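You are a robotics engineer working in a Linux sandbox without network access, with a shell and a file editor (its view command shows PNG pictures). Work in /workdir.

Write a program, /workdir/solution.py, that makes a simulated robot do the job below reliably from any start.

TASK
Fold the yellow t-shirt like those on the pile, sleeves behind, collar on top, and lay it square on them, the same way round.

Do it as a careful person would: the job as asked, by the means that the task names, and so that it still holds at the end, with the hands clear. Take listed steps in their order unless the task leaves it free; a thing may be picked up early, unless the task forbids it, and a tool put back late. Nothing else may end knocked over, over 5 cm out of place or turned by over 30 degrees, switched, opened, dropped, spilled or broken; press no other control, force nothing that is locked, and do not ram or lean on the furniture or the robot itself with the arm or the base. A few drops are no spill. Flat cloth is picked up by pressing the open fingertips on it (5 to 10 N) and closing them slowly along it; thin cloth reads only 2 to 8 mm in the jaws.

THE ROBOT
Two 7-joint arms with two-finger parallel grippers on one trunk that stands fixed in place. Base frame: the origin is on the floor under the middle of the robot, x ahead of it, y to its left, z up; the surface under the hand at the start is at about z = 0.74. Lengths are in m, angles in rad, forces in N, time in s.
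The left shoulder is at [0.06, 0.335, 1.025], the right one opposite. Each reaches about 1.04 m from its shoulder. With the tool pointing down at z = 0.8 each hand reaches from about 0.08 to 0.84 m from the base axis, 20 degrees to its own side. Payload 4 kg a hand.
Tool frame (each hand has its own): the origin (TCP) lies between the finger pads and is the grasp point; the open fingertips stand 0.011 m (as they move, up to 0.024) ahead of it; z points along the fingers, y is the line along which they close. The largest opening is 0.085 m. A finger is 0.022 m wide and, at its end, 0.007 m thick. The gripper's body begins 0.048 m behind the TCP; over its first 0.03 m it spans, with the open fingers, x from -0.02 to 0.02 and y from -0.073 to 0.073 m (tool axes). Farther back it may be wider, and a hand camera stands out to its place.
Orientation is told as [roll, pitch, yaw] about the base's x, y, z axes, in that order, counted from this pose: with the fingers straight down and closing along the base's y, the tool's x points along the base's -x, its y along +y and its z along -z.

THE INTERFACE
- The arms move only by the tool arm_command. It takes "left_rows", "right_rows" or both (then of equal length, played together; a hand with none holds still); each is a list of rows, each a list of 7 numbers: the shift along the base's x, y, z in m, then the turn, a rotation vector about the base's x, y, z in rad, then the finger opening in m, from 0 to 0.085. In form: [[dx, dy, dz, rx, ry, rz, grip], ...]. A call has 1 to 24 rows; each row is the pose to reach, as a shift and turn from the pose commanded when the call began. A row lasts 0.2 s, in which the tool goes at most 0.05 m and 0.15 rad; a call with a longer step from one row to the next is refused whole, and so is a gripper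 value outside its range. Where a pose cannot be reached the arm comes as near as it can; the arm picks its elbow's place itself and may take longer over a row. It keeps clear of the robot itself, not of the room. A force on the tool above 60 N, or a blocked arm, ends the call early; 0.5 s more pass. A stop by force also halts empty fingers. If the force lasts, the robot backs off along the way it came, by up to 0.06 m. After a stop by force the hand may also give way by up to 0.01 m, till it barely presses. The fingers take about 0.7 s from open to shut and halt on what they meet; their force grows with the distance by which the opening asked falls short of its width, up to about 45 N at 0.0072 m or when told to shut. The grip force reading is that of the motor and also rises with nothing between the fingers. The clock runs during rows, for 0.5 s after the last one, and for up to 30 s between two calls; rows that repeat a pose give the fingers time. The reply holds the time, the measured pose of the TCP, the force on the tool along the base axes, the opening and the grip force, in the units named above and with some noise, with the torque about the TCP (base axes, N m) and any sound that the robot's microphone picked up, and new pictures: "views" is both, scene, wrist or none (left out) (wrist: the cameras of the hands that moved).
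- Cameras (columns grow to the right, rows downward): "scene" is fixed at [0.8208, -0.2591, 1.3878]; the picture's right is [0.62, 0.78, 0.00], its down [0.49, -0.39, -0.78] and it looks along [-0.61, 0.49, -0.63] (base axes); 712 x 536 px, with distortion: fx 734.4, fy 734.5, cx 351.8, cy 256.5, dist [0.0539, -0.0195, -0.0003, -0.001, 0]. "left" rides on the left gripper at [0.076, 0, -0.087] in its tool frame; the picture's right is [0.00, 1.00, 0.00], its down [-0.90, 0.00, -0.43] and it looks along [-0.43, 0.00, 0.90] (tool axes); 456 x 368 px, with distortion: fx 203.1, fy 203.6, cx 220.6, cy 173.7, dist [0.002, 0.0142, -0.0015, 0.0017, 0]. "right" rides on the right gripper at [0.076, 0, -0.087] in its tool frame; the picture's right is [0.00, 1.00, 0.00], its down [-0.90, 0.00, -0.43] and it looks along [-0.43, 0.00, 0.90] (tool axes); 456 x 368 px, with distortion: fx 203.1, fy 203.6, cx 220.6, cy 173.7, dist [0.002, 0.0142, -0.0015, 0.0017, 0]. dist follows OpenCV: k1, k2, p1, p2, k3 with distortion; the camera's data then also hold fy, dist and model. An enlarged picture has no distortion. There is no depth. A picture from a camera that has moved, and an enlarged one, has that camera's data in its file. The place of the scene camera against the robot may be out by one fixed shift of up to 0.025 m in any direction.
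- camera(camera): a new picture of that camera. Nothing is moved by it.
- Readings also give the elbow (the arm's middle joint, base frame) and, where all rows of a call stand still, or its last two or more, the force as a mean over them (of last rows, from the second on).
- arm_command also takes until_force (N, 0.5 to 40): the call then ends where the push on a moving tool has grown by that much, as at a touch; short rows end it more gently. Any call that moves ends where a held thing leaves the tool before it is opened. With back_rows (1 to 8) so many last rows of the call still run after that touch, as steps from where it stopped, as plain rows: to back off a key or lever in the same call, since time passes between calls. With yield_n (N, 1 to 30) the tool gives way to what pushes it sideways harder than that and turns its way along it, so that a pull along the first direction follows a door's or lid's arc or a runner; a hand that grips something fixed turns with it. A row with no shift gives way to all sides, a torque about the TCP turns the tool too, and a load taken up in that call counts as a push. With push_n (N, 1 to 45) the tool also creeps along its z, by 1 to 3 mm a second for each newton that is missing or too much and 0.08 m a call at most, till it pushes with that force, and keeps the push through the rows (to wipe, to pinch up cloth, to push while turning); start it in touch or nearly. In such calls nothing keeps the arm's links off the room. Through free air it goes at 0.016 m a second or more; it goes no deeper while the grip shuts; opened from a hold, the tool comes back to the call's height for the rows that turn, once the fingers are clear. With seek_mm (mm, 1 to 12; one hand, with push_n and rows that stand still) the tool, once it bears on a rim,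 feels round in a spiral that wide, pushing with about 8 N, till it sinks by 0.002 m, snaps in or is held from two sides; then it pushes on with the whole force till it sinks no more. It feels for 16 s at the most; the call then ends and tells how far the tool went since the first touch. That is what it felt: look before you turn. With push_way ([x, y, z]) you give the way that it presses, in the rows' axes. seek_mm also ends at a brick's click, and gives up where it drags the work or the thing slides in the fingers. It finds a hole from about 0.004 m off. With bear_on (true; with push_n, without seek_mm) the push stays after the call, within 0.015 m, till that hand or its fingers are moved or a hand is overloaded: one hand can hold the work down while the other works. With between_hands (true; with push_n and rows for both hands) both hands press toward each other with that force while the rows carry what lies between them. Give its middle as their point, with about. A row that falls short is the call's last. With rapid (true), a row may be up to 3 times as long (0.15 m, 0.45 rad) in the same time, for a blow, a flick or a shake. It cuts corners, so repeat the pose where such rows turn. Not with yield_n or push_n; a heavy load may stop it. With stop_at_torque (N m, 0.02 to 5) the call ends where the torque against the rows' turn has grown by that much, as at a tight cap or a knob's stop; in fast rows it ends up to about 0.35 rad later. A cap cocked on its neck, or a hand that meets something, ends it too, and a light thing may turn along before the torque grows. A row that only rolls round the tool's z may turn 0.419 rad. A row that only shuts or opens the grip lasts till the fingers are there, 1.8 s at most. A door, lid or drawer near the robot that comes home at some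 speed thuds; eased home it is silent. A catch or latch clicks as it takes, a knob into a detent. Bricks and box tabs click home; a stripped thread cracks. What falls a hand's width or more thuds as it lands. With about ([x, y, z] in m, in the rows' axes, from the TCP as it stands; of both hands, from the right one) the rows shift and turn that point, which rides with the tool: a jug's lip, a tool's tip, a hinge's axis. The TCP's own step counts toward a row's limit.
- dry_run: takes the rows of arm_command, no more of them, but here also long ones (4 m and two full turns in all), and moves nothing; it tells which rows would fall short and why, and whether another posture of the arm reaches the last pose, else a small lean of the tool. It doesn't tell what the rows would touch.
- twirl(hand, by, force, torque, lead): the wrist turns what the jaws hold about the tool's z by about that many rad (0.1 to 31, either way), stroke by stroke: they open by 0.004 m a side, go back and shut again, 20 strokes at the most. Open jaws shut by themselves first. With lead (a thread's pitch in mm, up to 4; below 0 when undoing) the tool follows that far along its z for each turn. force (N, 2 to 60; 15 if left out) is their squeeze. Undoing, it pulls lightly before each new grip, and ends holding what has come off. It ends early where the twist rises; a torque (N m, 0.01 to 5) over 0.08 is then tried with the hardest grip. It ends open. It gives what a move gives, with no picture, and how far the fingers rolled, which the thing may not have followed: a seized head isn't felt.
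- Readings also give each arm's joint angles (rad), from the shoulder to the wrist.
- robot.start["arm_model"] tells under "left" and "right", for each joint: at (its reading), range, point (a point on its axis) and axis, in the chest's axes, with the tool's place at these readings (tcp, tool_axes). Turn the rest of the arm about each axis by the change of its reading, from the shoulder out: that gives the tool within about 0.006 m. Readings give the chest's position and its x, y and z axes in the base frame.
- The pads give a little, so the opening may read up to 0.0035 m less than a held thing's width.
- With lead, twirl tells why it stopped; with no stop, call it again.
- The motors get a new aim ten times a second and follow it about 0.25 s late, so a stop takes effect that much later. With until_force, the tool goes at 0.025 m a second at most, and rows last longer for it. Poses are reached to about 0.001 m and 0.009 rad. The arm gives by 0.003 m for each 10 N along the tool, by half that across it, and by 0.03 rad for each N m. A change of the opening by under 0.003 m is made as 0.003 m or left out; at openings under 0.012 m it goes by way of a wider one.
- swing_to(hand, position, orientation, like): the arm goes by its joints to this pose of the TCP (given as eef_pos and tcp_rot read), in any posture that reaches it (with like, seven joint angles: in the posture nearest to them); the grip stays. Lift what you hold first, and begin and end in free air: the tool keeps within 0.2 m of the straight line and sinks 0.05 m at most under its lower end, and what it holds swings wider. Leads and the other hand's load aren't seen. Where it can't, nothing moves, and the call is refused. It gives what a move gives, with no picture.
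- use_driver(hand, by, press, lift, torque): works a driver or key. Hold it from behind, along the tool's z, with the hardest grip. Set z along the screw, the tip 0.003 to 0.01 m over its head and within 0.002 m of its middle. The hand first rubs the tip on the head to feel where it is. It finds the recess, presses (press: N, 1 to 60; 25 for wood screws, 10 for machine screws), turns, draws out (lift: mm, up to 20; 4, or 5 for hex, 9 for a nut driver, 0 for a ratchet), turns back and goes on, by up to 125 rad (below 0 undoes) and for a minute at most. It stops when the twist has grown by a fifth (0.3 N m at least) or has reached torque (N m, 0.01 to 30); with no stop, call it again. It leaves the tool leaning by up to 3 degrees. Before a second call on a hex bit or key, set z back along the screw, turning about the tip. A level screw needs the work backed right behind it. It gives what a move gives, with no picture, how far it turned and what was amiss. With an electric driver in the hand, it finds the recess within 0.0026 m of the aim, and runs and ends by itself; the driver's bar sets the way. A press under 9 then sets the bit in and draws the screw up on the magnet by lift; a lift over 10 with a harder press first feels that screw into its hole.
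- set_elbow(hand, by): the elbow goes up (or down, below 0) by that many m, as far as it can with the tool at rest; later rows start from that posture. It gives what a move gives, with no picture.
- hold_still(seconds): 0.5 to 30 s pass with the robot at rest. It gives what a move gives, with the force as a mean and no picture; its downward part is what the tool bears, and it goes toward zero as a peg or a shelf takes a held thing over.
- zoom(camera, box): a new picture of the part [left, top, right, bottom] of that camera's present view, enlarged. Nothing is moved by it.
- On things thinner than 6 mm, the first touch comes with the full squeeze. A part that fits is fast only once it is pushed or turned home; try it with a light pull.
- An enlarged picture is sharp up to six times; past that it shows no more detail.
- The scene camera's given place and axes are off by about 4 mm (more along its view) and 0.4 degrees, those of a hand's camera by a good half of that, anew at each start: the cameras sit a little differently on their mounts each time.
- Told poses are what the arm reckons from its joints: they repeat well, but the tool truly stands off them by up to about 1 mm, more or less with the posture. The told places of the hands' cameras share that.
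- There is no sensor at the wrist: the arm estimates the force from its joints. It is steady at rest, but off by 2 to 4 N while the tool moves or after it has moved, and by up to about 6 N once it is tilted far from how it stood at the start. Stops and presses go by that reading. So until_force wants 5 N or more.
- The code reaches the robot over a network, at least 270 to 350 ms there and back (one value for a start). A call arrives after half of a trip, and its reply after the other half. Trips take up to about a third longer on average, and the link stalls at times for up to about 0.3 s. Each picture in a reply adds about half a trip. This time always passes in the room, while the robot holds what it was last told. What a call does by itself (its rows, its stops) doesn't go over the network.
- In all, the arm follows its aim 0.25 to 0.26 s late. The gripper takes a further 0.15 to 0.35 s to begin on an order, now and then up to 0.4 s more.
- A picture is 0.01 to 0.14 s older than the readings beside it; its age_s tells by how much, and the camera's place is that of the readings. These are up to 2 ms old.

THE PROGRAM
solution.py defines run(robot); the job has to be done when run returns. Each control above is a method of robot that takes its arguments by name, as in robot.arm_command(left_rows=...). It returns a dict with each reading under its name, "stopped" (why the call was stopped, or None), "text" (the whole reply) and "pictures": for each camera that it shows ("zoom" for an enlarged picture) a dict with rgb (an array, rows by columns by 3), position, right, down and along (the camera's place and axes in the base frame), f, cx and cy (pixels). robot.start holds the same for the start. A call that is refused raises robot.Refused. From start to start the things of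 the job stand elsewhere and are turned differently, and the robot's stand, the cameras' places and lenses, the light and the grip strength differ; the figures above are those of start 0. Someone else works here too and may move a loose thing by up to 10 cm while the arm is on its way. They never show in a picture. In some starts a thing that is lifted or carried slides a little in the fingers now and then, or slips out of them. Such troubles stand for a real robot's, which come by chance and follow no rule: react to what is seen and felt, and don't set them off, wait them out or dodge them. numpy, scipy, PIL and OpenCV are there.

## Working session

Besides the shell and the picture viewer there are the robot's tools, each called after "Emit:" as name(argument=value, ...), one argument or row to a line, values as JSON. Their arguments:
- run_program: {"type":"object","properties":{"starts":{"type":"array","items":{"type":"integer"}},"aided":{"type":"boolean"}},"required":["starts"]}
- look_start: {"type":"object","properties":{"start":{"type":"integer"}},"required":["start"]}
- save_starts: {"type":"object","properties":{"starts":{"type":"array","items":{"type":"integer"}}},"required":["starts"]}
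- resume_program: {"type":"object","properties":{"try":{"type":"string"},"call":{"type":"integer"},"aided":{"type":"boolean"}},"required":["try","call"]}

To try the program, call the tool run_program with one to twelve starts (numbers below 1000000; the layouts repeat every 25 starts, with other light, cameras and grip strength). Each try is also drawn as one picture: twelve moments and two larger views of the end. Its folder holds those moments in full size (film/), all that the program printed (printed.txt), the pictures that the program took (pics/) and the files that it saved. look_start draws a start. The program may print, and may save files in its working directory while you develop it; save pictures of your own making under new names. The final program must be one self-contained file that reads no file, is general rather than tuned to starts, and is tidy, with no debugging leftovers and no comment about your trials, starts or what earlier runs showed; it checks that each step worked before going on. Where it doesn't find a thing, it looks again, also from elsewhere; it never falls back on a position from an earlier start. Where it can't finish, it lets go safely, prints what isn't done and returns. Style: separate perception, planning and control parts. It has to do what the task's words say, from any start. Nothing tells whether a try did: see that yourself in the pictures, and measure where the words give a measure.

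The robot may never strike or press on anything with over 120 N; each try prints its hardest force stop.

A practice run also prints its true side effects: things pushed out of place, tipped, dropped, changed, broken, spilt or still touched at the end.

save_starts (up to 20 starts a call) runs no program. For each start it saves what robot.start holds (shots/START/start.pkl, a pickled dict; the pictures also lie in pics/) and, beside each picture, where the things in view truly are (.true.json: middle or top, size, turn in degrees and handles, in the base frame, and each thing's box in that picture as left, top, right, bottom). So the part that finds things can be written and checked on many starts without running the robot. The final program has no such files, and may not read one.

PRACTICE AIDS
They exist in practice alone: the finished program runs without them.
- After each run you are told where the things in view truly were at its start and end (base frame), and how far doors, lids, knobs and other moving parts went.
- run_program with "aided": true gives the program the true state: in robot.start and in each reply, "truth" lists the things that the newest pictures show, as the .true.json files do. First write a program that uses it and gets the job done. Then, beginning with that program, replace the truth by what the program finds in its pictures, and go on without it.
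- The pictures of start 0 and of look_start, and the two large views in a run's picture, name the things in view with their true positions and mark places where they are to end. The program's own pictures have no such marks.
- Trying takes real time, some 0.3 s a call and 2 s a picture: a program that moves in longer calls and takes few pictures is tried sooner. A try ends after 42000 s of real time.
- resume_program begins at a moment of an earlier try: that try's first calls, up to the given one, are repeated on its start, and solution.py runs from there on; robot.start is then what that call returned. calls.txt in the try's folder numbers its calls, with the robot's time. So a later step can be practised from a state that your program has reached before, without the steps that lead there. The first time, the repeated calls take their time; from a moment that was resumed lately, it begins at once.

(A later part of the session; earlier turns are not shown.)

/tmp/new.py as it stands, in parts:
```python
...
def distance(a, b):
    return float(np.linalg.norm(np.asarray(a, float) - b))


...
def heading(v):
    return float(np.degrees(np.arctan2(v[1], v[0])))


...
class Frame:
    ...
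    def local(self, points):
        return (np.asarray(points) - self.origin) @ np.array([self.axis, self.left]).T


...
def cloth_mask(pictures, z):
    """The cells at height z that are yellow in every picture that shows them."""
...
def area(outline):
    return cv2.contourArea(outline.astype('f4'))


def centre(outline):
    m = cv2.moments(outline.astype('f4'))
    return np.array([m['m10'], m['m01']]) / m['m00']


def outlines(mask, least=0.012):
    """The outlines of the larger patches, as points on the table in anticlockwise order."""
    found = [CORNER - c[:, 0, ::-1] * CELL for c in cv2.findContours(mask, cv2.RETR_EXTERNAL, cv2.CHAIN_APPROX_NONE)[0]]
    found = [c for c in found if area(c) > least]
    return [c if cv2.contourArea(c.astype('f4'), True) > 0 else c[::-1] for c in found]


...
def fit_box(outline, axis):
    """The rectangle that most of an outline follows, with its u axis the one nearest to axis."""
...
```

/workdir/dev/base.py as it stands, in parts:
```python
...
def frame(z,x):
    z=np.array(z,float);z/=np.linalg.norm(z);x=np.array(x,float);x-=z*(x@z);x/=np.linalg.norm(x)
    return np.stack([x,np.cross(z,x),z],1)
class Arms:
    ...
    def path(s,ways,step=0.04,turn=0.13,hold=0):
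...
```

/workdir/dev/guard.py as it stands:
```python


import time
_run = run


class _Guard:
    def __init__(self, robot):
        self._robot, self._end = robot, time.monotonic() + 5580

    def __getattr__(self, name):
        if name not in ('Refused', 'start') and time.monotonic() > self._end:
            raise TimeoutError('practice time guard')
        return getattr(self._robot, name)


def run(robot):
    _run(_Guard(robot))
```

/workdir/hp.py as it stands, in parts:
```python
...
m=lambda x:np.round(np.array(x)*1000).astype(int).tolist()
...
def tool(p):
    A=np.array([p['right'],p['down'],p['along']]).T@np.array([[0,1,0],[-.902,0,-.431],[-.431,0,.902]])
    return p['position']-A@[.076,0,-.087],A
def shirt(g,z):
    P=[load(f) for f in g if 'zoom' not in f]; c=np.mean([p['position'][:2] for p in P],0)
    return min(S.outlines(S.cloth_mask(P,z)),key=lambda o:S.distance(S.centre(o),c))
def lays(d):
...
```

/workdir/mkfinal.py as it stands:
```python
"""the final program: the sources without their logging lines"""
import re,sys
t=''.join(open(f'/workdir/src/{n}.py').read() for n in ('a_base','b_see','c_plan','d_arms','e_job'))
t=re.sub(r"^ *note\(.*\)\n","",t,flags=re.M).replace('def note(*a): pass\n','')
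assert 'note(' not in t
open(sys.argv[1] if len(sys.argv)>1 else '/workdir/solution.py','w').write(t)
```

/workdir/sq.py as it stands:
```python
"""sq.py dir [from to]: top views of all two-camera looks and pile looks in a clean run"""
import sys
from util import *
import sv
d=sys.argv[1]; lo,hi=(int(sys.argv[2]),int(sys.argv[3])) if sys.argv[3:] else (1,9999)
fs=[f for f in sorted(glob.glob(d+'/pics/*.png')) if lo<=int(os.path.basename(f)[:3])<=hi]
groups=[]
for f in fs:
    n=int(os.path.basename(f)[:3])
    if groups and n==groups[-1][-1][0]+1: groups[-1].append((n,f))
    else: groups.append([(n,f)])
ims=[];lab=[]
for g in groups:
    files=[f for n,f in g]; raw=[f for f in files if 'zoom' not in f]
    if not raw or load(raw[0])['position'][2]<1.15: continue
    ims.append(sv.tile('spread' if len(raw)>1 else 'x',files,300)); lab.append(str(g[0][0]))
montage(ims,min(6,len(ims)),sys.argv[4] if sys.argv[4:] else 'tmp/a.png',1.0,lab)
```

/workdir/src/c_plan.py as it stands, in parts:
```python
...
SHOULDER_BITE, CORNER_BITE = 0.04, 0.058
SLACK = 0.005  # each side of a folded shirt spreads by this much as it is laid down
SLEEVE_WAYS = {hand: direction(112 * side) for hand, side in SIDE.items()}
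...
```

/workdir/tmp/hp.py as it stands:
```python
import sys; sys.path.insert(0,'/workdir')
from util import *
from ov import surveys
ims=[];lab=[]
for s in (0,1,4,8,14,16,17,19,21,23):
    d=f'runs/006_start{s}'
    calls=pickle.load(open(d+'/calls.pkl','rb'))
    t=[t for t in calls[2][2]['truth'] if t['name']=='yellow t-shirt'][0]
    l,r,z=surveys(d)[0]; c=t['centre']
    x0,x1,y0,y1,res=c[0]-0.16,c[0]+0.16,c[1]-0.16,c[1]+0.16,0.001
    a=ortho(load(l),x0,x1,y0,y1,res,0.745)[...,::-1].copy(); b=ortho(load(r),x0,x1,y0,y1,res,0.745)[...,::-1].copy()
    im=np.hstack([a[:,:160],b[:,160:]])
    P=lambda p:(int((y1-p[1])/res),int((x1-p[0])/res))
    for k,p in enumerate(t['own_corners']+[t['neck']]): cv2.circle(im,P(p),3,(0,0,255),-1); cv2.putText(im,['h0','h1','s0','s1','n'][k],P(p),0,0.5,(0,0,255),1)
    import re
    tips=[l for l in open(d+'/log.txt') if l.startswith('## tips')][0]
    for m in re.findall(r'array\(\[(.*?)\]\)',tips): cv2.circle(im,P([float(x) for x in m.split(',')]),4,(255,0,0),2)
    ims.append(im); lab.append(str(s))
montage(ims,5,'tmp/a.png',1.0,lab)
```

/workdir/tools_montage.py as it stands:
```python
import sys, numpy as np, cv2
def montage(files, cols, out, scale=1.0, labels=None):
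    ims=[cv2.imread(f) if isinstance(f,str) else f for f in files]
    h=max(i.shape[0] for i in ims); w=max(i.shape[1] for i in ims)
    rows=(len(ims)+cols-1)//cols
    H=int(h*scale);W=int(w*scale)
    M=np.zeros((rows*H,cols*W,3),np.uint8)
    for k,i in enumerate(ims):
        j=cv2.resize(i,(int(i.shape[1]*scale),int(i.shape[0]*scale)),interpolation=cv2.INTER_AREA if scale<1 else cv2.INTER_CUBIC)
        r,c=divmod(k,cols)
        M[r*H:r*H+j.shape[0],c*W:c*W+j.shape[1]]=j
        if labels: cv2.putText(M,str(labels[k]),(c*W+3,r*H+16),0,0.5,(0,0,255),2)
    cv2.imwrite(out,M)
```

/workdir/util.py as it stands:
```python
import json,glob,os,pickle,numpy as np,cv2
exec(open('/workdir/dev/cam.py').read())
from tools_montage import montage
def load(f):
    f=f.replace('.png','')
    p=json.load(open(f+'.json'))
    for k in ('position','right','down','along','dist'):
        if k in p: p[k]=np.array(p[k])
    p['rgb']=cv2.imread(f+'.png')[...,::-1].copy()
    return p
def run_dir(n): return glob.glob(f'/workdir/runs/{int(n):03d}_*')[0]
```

View /workdir/tmp/e32.png

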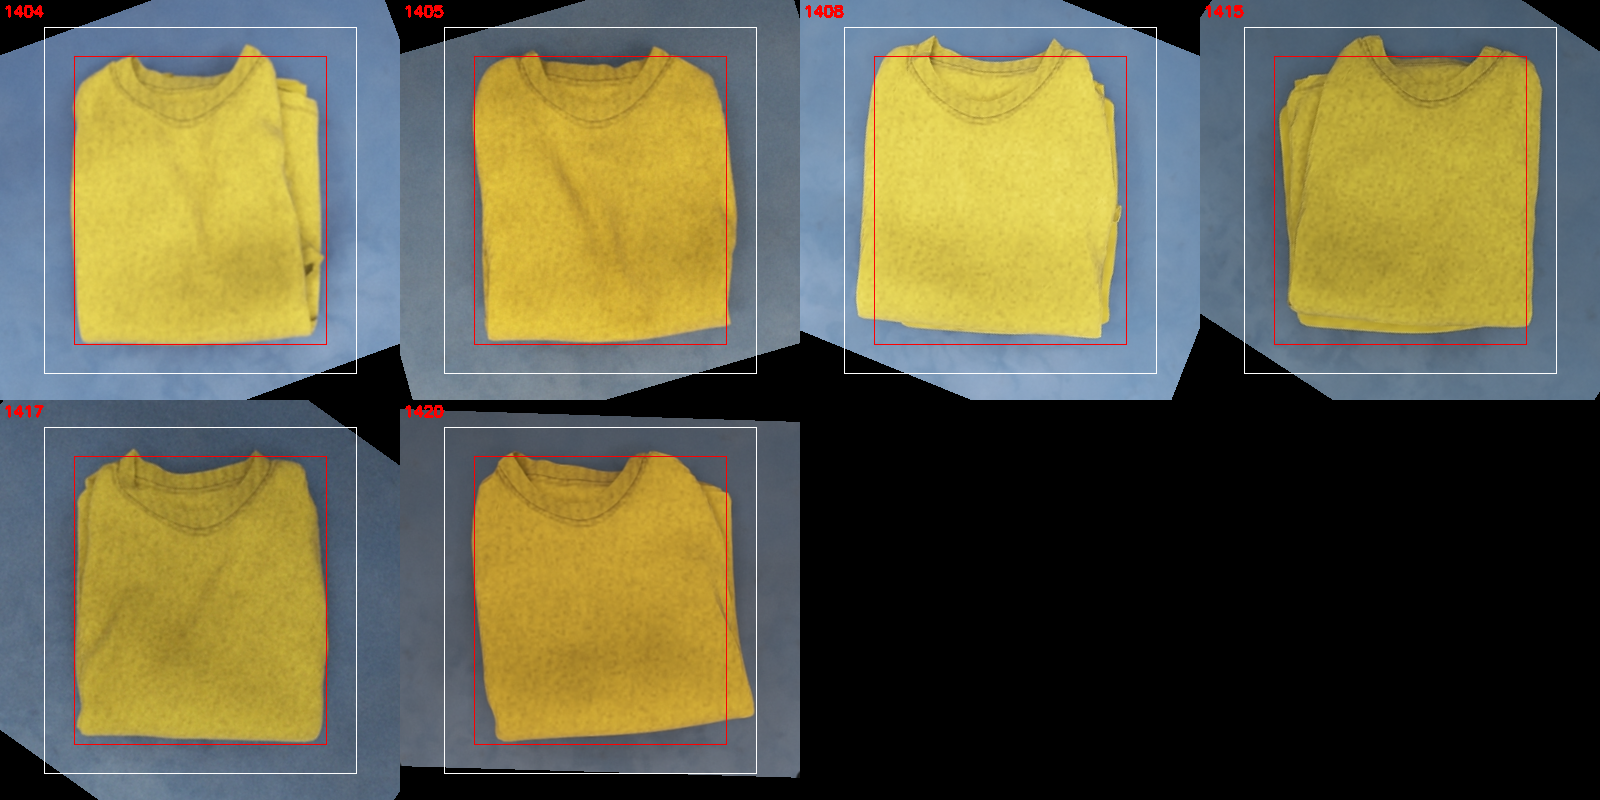

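View /workdir/tmp/b.png

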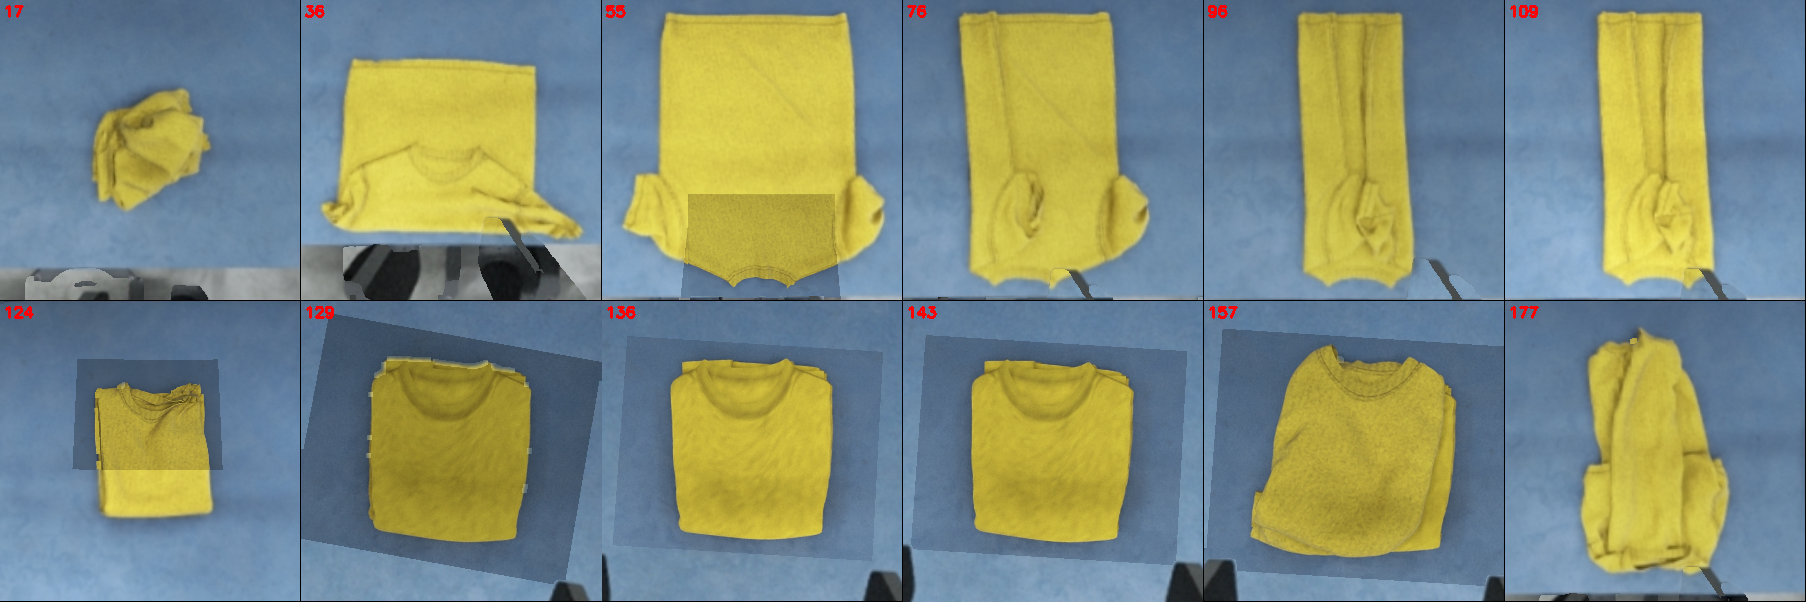

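```bash
cd /workdir; python ev2.py 31 >/dev/null; cp tmp/a.png tmp/e31.png; python - <<'E'
from util import *
d='runs/032_start1412/'
fs=[d+'pics/'+n+'.png' for n in ('126_zoom','147_left','148_right','158_zoom')]+sorted(glob.glob(d+'film/*.png'))[7:11]
montage([cv2.resize(cv2.imread(f),(456,368)) for f in fs],4,'tmp/b.png',1.0,[os.path.basename(f) for f in fs])
E
sed -n '108,135p' runs/032_start1412/calls.txt | tr '\n' ';'; echo; cat > hp9.py <<'E'
from hp import *
for r in map(int,sys.argv[1:]):
    for d in sorted(glob.glob(f'runs/{r:03d}_*')):
        for k,(gs,gp,gh,gb,ga) in enumerate(lays(d)):
            po=shirt(gp,0.75); pb=S.fit_box(po,(1,0))
            if S.area(po)>0.08: continue
            pile=S.fit_box(min(S.outlines(S.cloth_mask([load(gb[0])],0.778)),key=lambda o:S.distance(S.centre(o),load(gb[0])['position'][:2])),(1,0))
            o=min(S.outlines(S.cloth_mask([load(ga[0])],0.796)),key=lambda o:S.distance(S.centre(o),pile.frame.origin)); u,v=pile.frame.local(o).T
            line=f'{d.split("start")[1]} packet {m(pb.frame.origin)} {round(pb.frame.heading)} w {m(pb.width)} pile {m(pile.frame.origin)} {round(pile.frame.heading)}'
            for f in gh:
                t,A=tool(load(f)); line+=f' | {m(pb.frame.local((t+0.02*A[:,2])[:2]))} turn {round(S.heading(A[:2,0]))}'
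            near=v[u<-0.07]; far=v[u>0.05]
            print(line,'| near',m([near.max(),near.min()]),'far',m([far.max(),far.min()]))
E
python hp9.py 31 32
```

```text
108 267.8 s zoom;109 271.0 s arm_command;110 274.5 s arm_command;111 276.2 s arm_command;112 279.6 s arm_command;113 280.0 s camera;114 280.8 s zoom;115 286.5 s arm_command;116 286.9 s camera;117 287.5 s camera;118 289.6 s arm_command;119 290.8 s arm_command;120 296.8 s arm_command;121 302.1 s arm_command;122 305.5 s arm_command;123 310.2 s arm_command;124 315.0 s arm_command;125 315.4 s camera;126 316.3 s zoom;127 321.6 s arm_command;128 321.9 s camera;129 322.7 s camera;130 324.8 s arm_command;131 330.7 s arm_command;132 335.2 s arm_command;133 338.2 s arm_command;134 339.7 s arm_command;135 343.4 s arm_command;
1301 packet [711, -96] 0 w 216 pile [485, -548] 3 | [97, 73] turn -60 | [89, -70] turn 70 | near [110, -106] far [113, -110]
1305 packet [780, 264] 2 w 222 pile [675, -137] -7 | [96, 78] turn -33 | [93, -64] turn 35 | near [98, -131] far [112, -122]
1306 packet [780, 16] 2 w 220 pile [558, -484] 4 | [91, 71] turn -54 | [90, -67] turn 63 | near [114, -112] far [116, -118]
1308 packet [710, 11] 1 w 210 pile [381, -537] 6 | [86, 70] turn -67 | [92, -71] turn 71 | near [110, -102] far [116, -104]
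Traceback (most recent call last):
  File "/workdir/hp9.py", line 13, in <module>
    print(line,'| near',m([near.max(),near.min()]),'far',m([far.max(),far.min()]))
                           ~~~~~~~~^^
    return umr_maximum(a, axis, None, out, keepdims, initial, where)
ValueError: zero-size array to reduction operation maximum which has no identity
```

View /workdir/tmp/b.png

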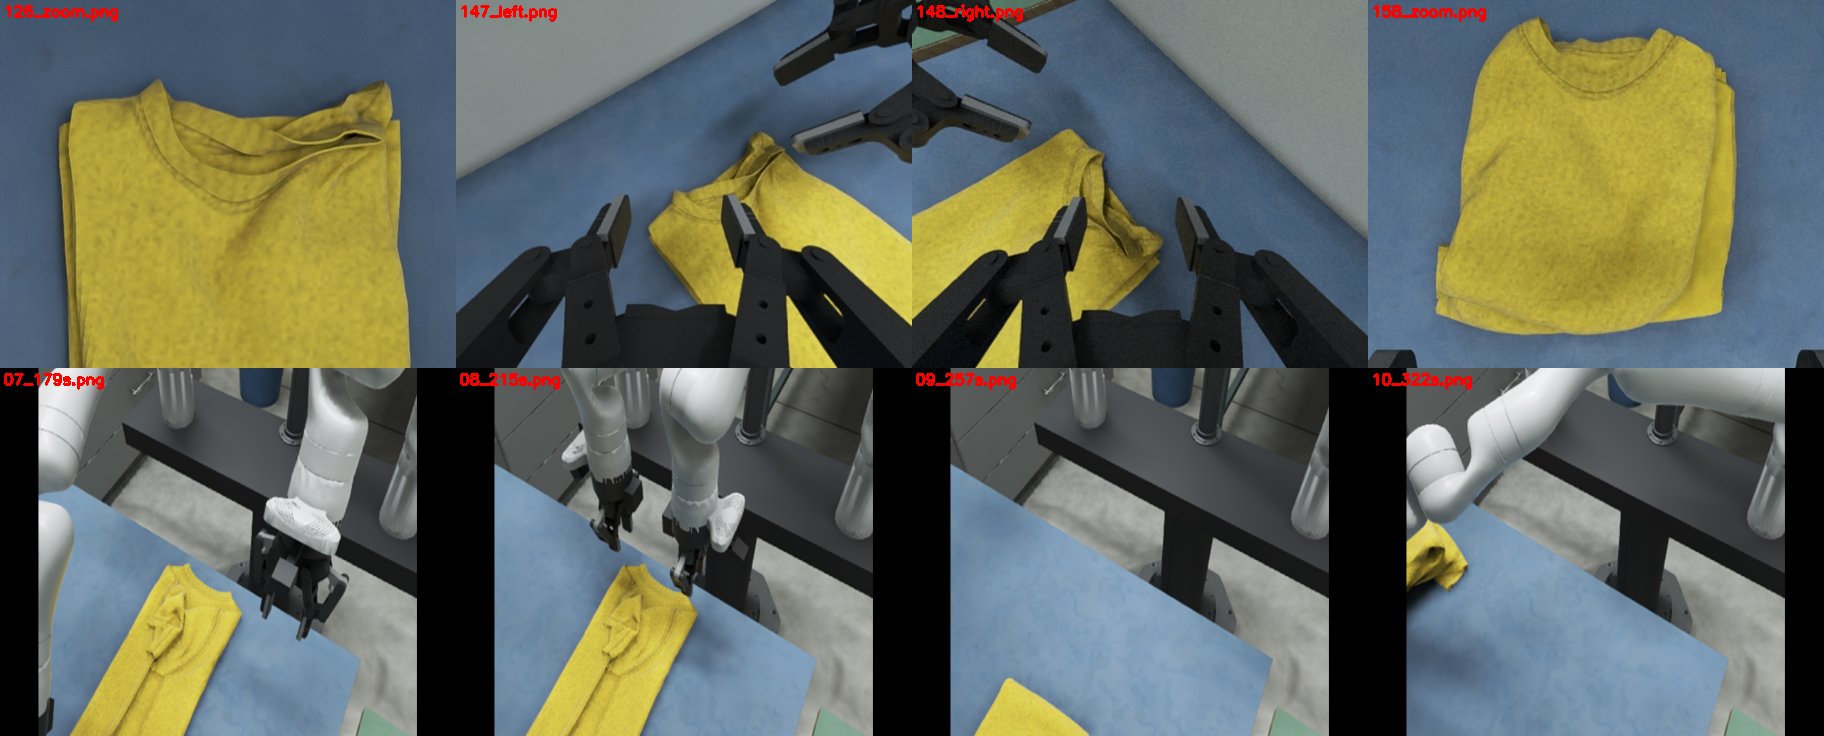

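View /workdir/tmp/e31.png

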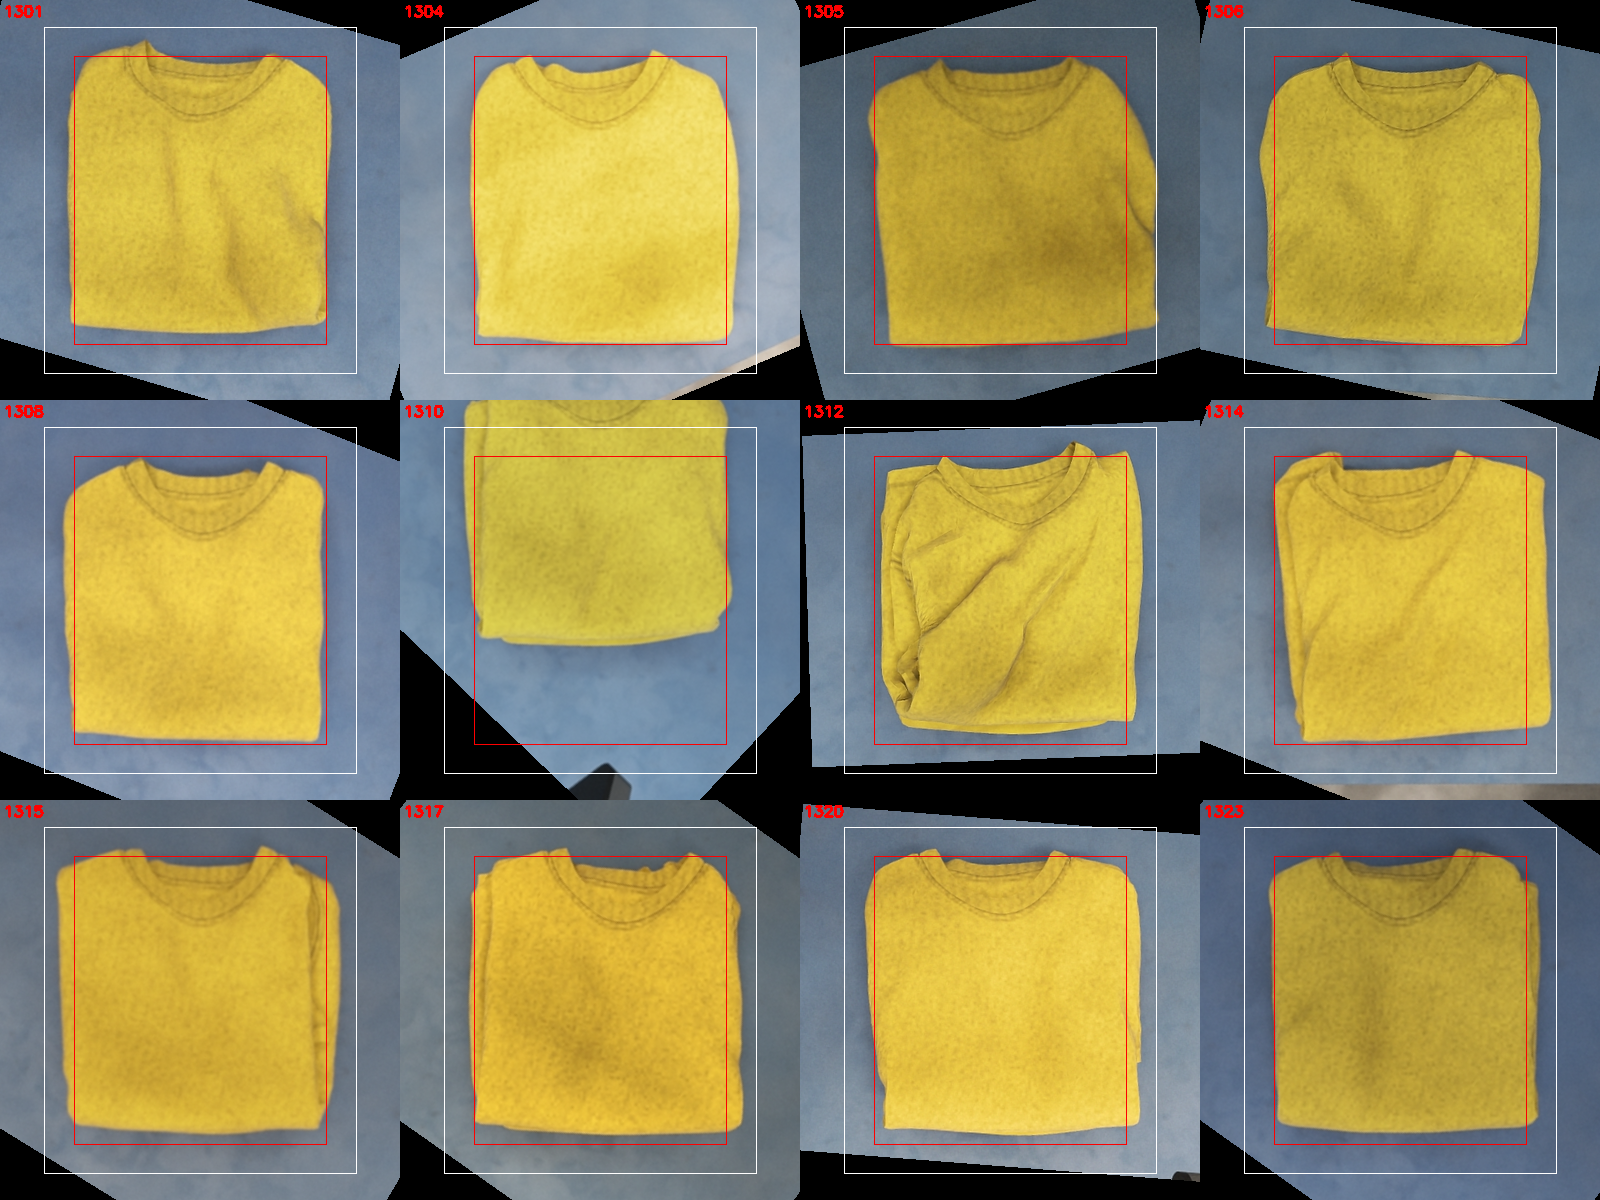

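```bash
cd /workdir; sed -i 's|^SLACK = 0.005 |SLACK = 0.0025 |' src/c_plan.py; python mkfinal.py old/solution_033.py; diff old/solution_031.py old/solution_033.py; sed -i 's/+ 5580/+ 6400/' dev/guard.py; cat old/solution_033.py dev/guard.py > /tmp/s.py && mv /tmp/s.py solution.py; python -c "import solution as S; print(S.SLACK)"; grep -n 6400 solution.py
```

```text
333a334
> SLACK = 0.0025  # each side of a folded shirt spreads by this much as it is laid down
1152c1153
<         side, half = SIDE[same], self.pile.width / 2
---
>         side, half = SIDE[same], self.pile.width / 2 - SLACK
0.0025
1336:        self._robot, self._end = robot, time.monotonic() + 6400
```

Emit:
run_program(
  starts=[1501,1502,1503,1507,1509,1511,1512,1516,1518,1522],
)

```text
start 1501: the program ran to its end; ended at 356 s after 140 calls; force stops 0; side effects: none; picture: runs/033_start1501/film.png
truly, at the start (base frame, m): yellow t-shirt middle [0.523, -0.071, 0.775], its own corners (two of the hem, then the upper outer ends) [[0.444, -0.078, 0.742], [0.517, -0.047, 0.742], [0.556, -0.166, 0.741], [0.453, -0.009, 0.743]], the middle of its top edge [0.624, -0.107, 0.742], 18% lying open
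truly, at the end (base frame, m): yellow t-shirt middle [0.492, -0.693, 0.794], its own corners (two of the hem, then the upper outer ends) [[0.598, -0.667, 0.794], [0.598, -0.736, 0.794], [0.466, -0.742, 0.798], [0.486, -0.637, 0.79]], the middle of its top edge [0.619, -0.687, 0.786], 29% lying open

start 1502: the program ran to its end; ended at 322 s after 135 calls; force stops 0; side effects: none; picture: runs/033_start1502/film.png
truly, at the start (base frame, m): yellow t-shirt middle [0.474, -0.135, 0.775], its own corners (two of the hem, then the upper outer ends) [[0.395, -0.122, 0.742], [0.474, -0.11, 0.742], [0.482, -0.235, 0.741], [0.422, -0.057, 0.743]], the middle of its top edge [0.562, -0.195, 0.742], 18% lying open; folded yellow t-shirt middle [0.426, -0.615, 0.771], turned -103.0 degrees; folded yellow t-shirt middle [0.436, -0.617, 0.75], turned -106.0 degrees
truly, at the end (base frame, m): yellow t-shirt middle [0.419, -0.588, 0.794], its own corners (two of the hem, then the upper outer ends) [[0.543, -0.592, 0.784], [0.506, -0.684, 0.788], [0.378, -0.602, 0.786], [0.425, -0.537, 0.794]], the middle of its top edge [0.537, -0.622, 0.776], 29% lying open; folded yellow t-shirt middle [0.417, -0.594, 0.771], turned -108.0 degrees

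start 1503: the program ran to its end; ended at 326 s after 139 calls; force stops 0; side effects: none; picture: runs/033_start1503/film.png
truly, at the start (base frame, m): yellow t-shirt middle [0.527, -0.245, 0.775], its own corners (two of the hem, then the upper outer ends) [[0.449, -0.266, 0.742], [0.516, -0.224, 0.742], [0.575, -0.334, 0.741], [0.447, -0.196, 0.743]], the middle of its top edge [0.631, -0.264, 0.742], 18% lying open; folded yellow t-shirt middle [0.493, -0.828, 0.771], turned -99.0 degrees; folded yellow t-shirt middle [0.502, -0.833, 0.75], turned -101.0 degrees
truly, at the end (base frame, m): yellow t-shirt middle [0.472, -0.813, 0.794], its own corners (two of the hem, then the upper outer ends) [[0.591, -0.811, 0.788], [0.575, -0.876, 0.788], [0.427, -0.885, 0.792], [0.494, -0.754, 0.791]], the middle of its top edge [0.587, -0.847, 0.786], 27% lying open

start 1507: the program ran to its end; ended at 337 s after 140 calls; force stops 0; side effects: none; picture: runs/033_start1507/film.png
truly, at the start (base frame, m): yellow t-shirt middle [0.398, -0.117, 0.775], its own corners (two of the hem, then the upper outer ends) [[0.327, -0.08, 0.742], [0.405, -0.094, 0.742], [0.373, -0.215, 0.741], [0.373, -0.026, 0.743]], the middle of its top edge [0.462, -0.202, 0.742], 18% lying open; folded yellow t-shirt middle [0.536, -0.659, 0.771], turned -76.0 degrees; folded yellow t-shirt middle [0.546, -0.646, 0.75], turned -78.0 degrees
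truly, at the end (base frame, m): yellow t-shirt middle [0.519, -0.653, 0.795], its own corners (two of the hem, then the upper outer ends) [[0.63, -0.589, 0.786], [0.642, -0.684, 0.791], [0.493, -0.756, 0.799], [0.511, -0.656, 0.798]], the middle of its top edge [0.635, -0.634, 0.789], 27% lying open; folded yellow t-shirt middle [0.529, -0.646, 0.771], turned -76.0 degrees

start 1509: the program ran to its end; ended at 347 s after 144 calls; force stops 0; side effects: none; picture: runs/033_start1509/film.png
truly, at the start (base frame, m): yellow t-shirt middle [0.532, -0.112, 0.775], its own corners (two of the hem, then the upper outer ends) [[0.456, -0.137, 0.742], [0.52, -0.091, 0.742], [0.585, -0.198, 0.741], [0.449, -0.067, 0.743]], the middle of its top edge [0.637, -0.126, 0.742], 18% lying open; folded yellow t-shirt middle [0.484, -0.726, 0.771], turned -90.0 degrees; folded yellow t-shirt middle [0.493, -0.722, 0.75], turned -93.0 degrees
truly, at the end (base frame, m): yellow t-shirt middle [0.463, -0.713, 0.794], its own corners (two of the hem, then the upper outer ends) [[0.586, -0.691, 0.789], [0.565, -0.761, 0.794], [0.41, -0.76, 0.79], [0.471, -0.657, 0.793]], the middle of its top edge [0.579, -0.739, 0.789], 27% lying open

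start 1511: the program ran to its end; ended at 335 s after 140 calls; force stops 0; side effects: none; picture: runs/033_start1511/film.png
truly, at the start (base frame, m): yellow t-shirt middle [0.485, -0.164, 0.775], its own corners (two of the hem, then the upper outer ends) [[0.405, -0.166, 0.742], [0.48, -0.14, 0.742], [0.512, -0.261, 0.741], [0.418, -0.098, 0.743]], the middle of its top edge [0.583, -0.206, 0.742], 18% lying open; folded yellow t-shirt middle [0.454, -0.663, 0.771], turned -78.0 degrees; folded yellow t-shirt middle [0.465, -0.65, 0.75], turned -81.0 degrees
truly, at the end (base frame, m): yellow t-shirt middle [0.448, -0.647, 0.793], its own corners (two of the hem, then the upper outer ends) [[0.558, -0.588, 0.782], [0.556, -0.682, 0.786], [0.415, -0.699, 0.791], [0.449, -0.597, 0.791]], the middle of its top edge [0.562, -0.64, 0.78], 29% lying open; folded yellow t-shirt middle [0.443, -0.65, 0.771], turned -82.0 degrees; folded yellow t-shirt middle [0.455, -0.644, 0.75], turned -83.0 degrees

start 1512: the program ran to its end; ended at 378 s after 151 calls; force stops 0; side effects: none; picture: runs/033_start1512/film.png
truly, at the start (base frame, m): yellow t-shirt middle [0.608, -0.041, 0.775], its own corners (two of the hem, then the upper outer ends) [[0.529, -0.025, 0.742], [0.608, -0.017, 0.742], [0.611, -0.142, 0.741], [0.558, 0.039, 0.743]], the middle of its top edge [0.693, -0.105, 0.742], 18% lying open
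truly, at the end (base frame, m): yellow t-shirt middle [0.672, -0.543, 0.794], its own corners (two of the hem, then the upper outer ends) [[0.782, -0.515, 0.788], [0.767, -0.585, 0.79], [0.635, -0.586, 0.791], [0.68, -0.566, 0.807]], the middle of its top edge [0.788, -0.555, 0.783], 26% lying open

start 1516: the program crashed; ended at 408 s after 165 calls; force stops 0; side effects: none; picture: runs/033_start1516/film.png
truly, at the start (base frame, m): yellow t-shirt middle [0.562, -0.183, 0.775], its own corners (two of the hem, then the upper outer ends) [[0.482, -0.187, 0.742], [0.556, -0.159, 0.742], [0.59, -0.28, 0.741], [0.494, -0.118, 0.743]], the middle of its top edge [0.66, -0.223, 0.742], 18% lying open; folded yellow t-shirt middle [0.659, -0.673, 0.771], turned -119.0 degrees; folded yellow t-shirt middle [0.669, -0.669, 0.75], turned -122.0 degrees
truly, at the end (base frame, m): yellow t-shirt middle [0.547, -0.203, 0.764], its own corners (two of the hem, then the upper outer ends) [[0.595, -0.193, 0.742], [0.674, -0.159, 0.744], [0.559, -0.192, 0.815], [0.572, -0.245, 0.741]], the middle of its top edge [0.443, -0.197, 0.77], 21% lying open
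Attempt 1 failed: it is not square.
Attempt 2 failed: the arms were stopped: stopped in row 1 (left hand): the held thing left the tool; the commanded pose is now the measured one.
Traceback (most recent call last):
  File "solution.py", line 1345, in run
    _run(_Guard(robot))
    ~~~~^^^^^^^^^^^^^^^
  File "solution.py", line 1323, in run
    job.run()
    ~~~~~~~^^
  File "solution.py", line 1306, in run
    return self.attempt(k == 0)
           ~~~~~~~~~~~~^^^^^^^^
  File "solution.py", line 1292, in attempt
    shirt = self.spread_out(not first and self.start_over())
                                          ~~~~~~~~~~~~~~~^^
  File "solution.py", line 1283, in start_over
    self.hang_out()
    ~~~~~~~~~~~~~^^
  File "solution.py", line 1031, in hang_out
    if not self.laid and self.seek([site.near + 0.2, site.y]):
                         ~~~~~~~~~^^^^^^^^^^^^^^^^^^^^^^^^^^^
  File "solution.py", line 961, in seek
    self.arms.go({hand: viewing(hand, [np.clip(middle[0] - 0.07, 0.42, 0.62), middle[1] + SIDE[hand] * apart]) for hand in HANDS})
    ~~~~~~~~~~~~^^^^^^^^^^^^^^^^^^^^^^^^^^^^^^^^^^^^^^^^^^^^^^^^^^^^^^^^^^^^^^^^^^^^^^^^^^^^^^^^^^^^^^^^^^^^^^^^^^^^^^^^^^^^^^^^^^
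  File "solution.py", line 755, in go
    if self.move(poses):
       ~~~~~~~~~^^^^^^^
  File "solution.py", line 790, in move
    self.state = self.robot.arm_command(**rows, **options)
                 ^^^^^^^^^^^^^^^^^^^^^^
  File "solution.py", line 1340, in __getattr__
    raise TimeoutError('practice time guard')
TimeoutError: practice time guard

start 1518: the program ran to its end; ended at 322 s after 140 calls; force stops 0; side effects: none; picture: runs/033_start1518/film.png
truly, at the start (base frame, m): yellow t-shirt middle [0.621, -0.224, 0.775], its own corners (two of the hem, then the upper outer ends) [[0.541, -0.226, 0.742], [0.616, -0.2, 0.742], [0.648, -0.321, 0.741], [0.554, -0.158, 0.743]], the middle of its top edge [0.719, -0.266, 0.742], 18% lying open; folded yellow t-shirt middle [0.623, -0.69, 0.771], turned -62.0 degrees; folded yellow t-shirt middle [0.629, -0.681, 0.75], turned -65.0 degrees
truly, at the end (base frame, m): yellow t-shirt middle [0.604, -0.694, 0.794], its own corners (two of the hem, then the upper outer ends) [[0.692, -0.609, 0.791], [0.72, -0.695, 0.791], [0.562, -0.722, 0.787], [0.552, -0.639, 0.791]], the middle of its top edge [0.72, -0.651, 0.783], 27% lying open

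start 1522: the program ran to its end; ended at 343 s after 139 calls; force stops 0; side effects: none; picture: runs/033_start1522/film.png
truly, at the start (base frame, m): yellow t-shirt middle [0.598, -0.093, 0.775], its own corners (two of the hem, then the upper outer ends) [[0.518, -0.085, 0.742], [0.596, -0.069, 0.742], [0.61, -0.193, 0.741], [0.541, -0.018, 0.743]], the middle of its top edge [0.688, -0.149, 0.742], 18% lying open; folded yellow t-shirt middle [0.644, -0.559, 0.771], turned -84.0 degrees
truly, at the end (base frame, m): yellow t-shirt middle [0.622, -0.547, 0.794], its own corners (two of the hem, then the upper outer ends) [[0.738, -0.492, 0.786], [0.732, -0.59, 0.789], [0.581, -0.615, 0.793], [0.617, -0.472, 0.79]], the middle of its top edge [0.746, -0.55, 0.782], 28% lying open
```

```bash
cd /workdir; cp old/solution_033.py solution.py; python -c "import solution" && grep -cE "_Guard|note\(|import time" solution.py; timeout 40 python ev2.py 33 1501 1502 1503 1507 1509 1511 1512 1518 1522; cp tmp/a.png tmp/e33.png; timeout 20 python sq.py runs/033_start1516 10 999 tmp/b.png
```

```text
0
1501 pile [226, 203] | laid: far,near,left,right over true pile [5, 0, 3, 13] off [0, -2] turn 4 | end: size [234, 216] ext [244, 220] fill 0.92 out 8 collar 2.5 [62, 6]
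1502 pile [225, 203] | laid: far,near,left,right over true pile [14, -9, 12, -2] off [9, 7] turn -1 | end: size [235, 220] ext [246, 224] fill 0.91 out 8 collar 2.3 [55, 9]
1503 pile [225, 203] | laid: far,near,left,right over true pile [9, -10, 3, -1] off [6, 3] turn -1 | end: size [232, 212] ext [243, 216] fill 0.9 out 9 collar 2.2 [57, -8]
1507 pile [227, 205] | laid: far,near,left,right over true pile [4, -9, -1, 6] off [1, -4] turn 0 | end: size [224, 217] ext [238, 222] fill 0.9 out 12 collar 2.4 [50, -9]
1509 pile [226, 202] | laid: far,near,left,right over true pile [5, -7, 4, -2] off [2, 2] turn -3 | end: size [228, 211] ext [242, 215] fill 0.91 out 11 collar 2.7 [54, -7]
1511 pile [224, 201] | laid: far,near,left,right over true pile [13, -10, 14, 4] off [7, 3] turn -3 | end: size [233, 221] ext [244, 227] fill 0.89 out 9 collar 2.6 [59, 0]
1512 pile [226, 202] | laid: far,near,left,right over true pile [15, -9, 16, -9] off [7, 10] turn -3 | end: size [234, 214] ext [248, 217] fill 0.89 out 12 collar 2.4 [64, 15]
1518 pile [226, 203] | laid: far,near,left,right over true pile [0, -5, -2, 9] off [0, -7] turn 0 | end: size [232, 210] ext [241, 220] fill 0.9 out 7 collar 2.6 [58, -7]
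1522 pile [224, 203] | laid: far,near,left,right over true pile [7, -6, 3, 6] off [4, -4] turn 2 | end: size [234, 214] ext [246, 220] fill 0.9 out 8 collar 2.5 [57, -3]
```

View /workdir/tmp/e33.png

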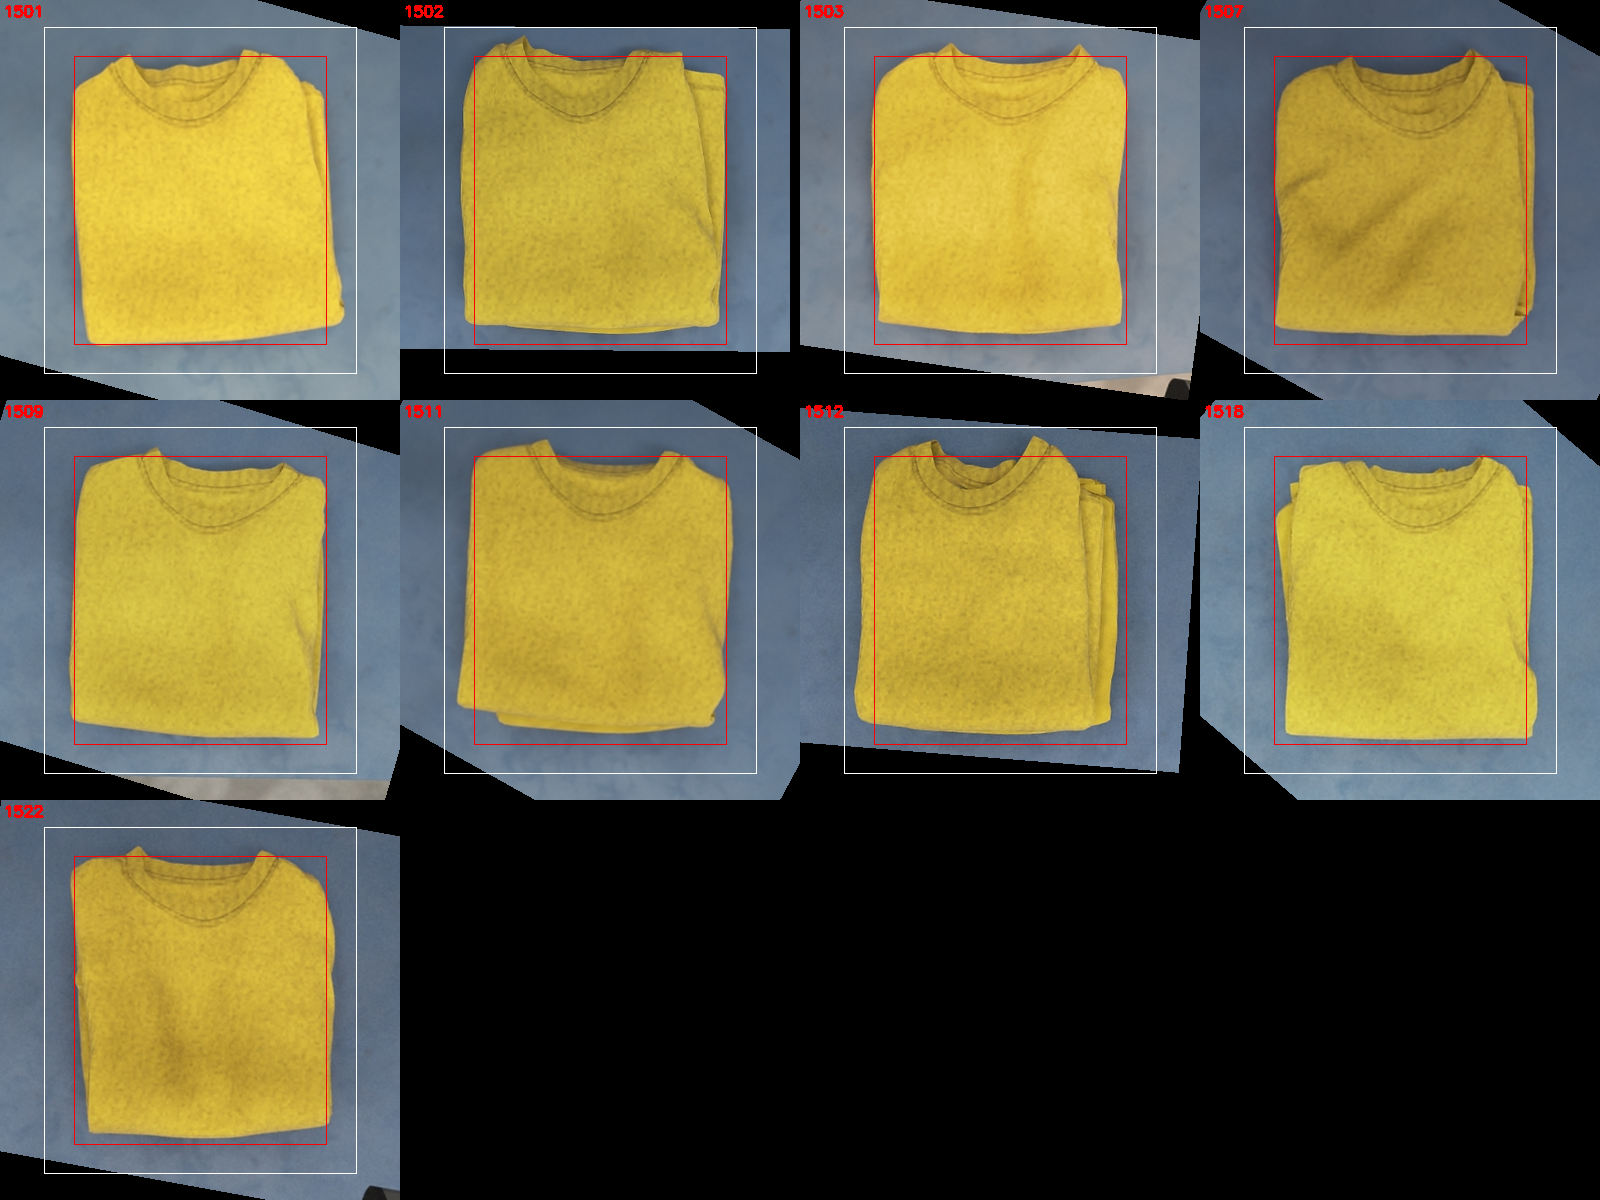

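View /workdir/tmp/b.png

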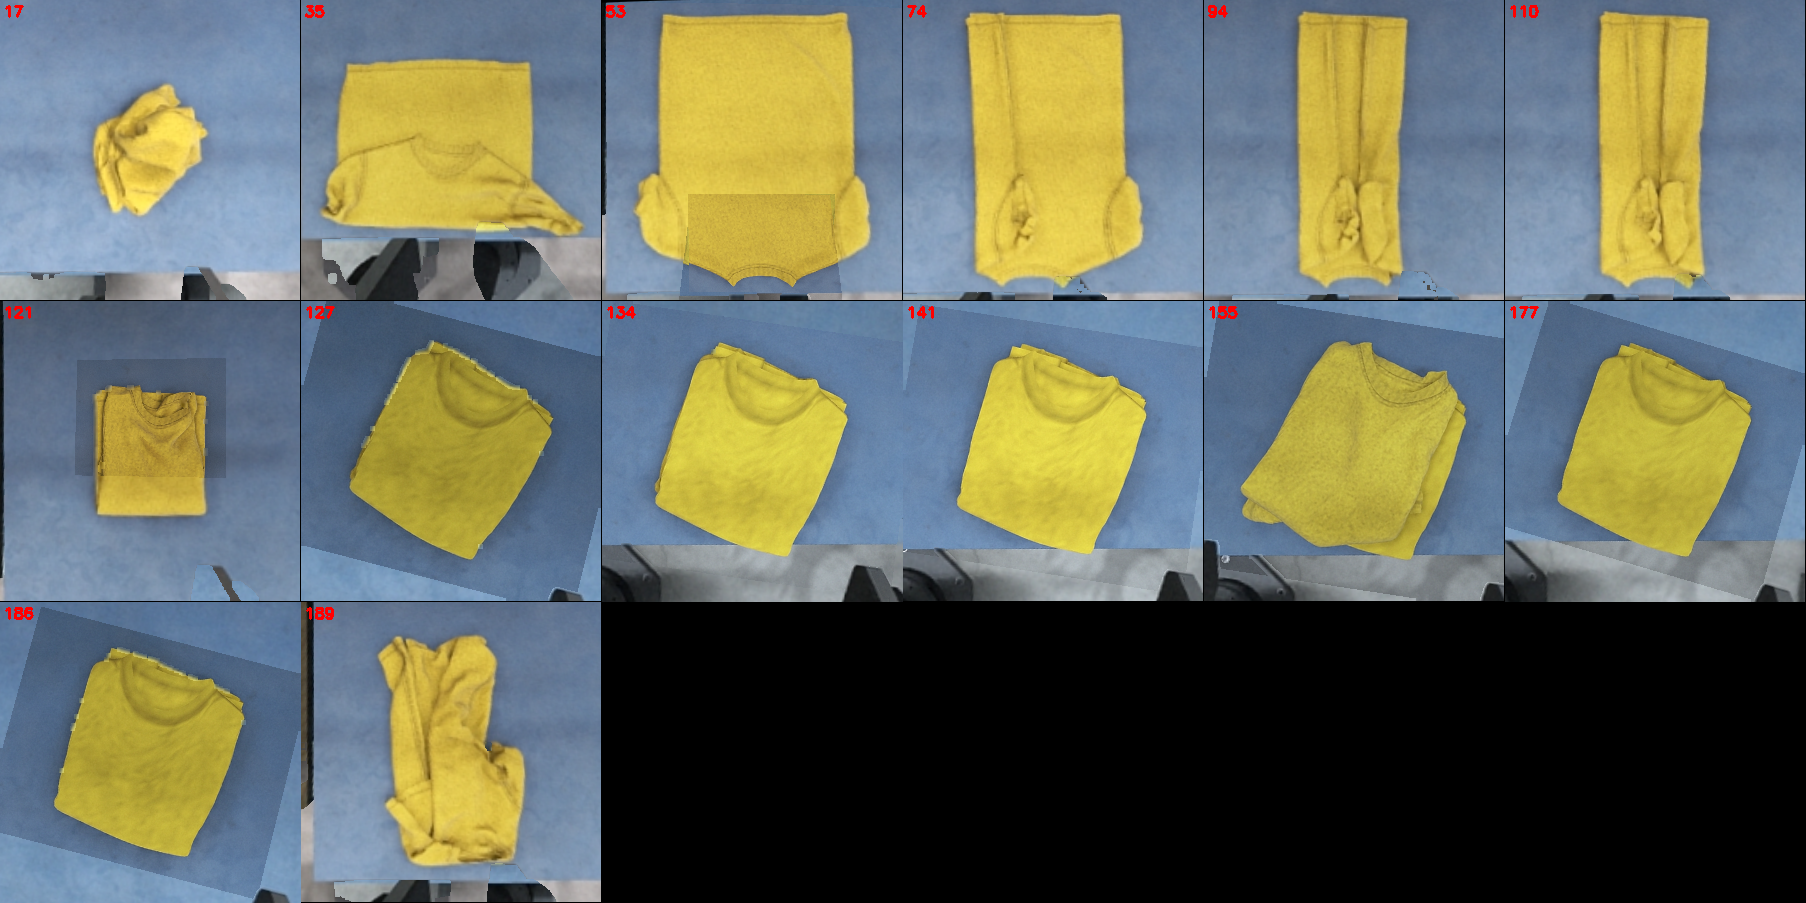

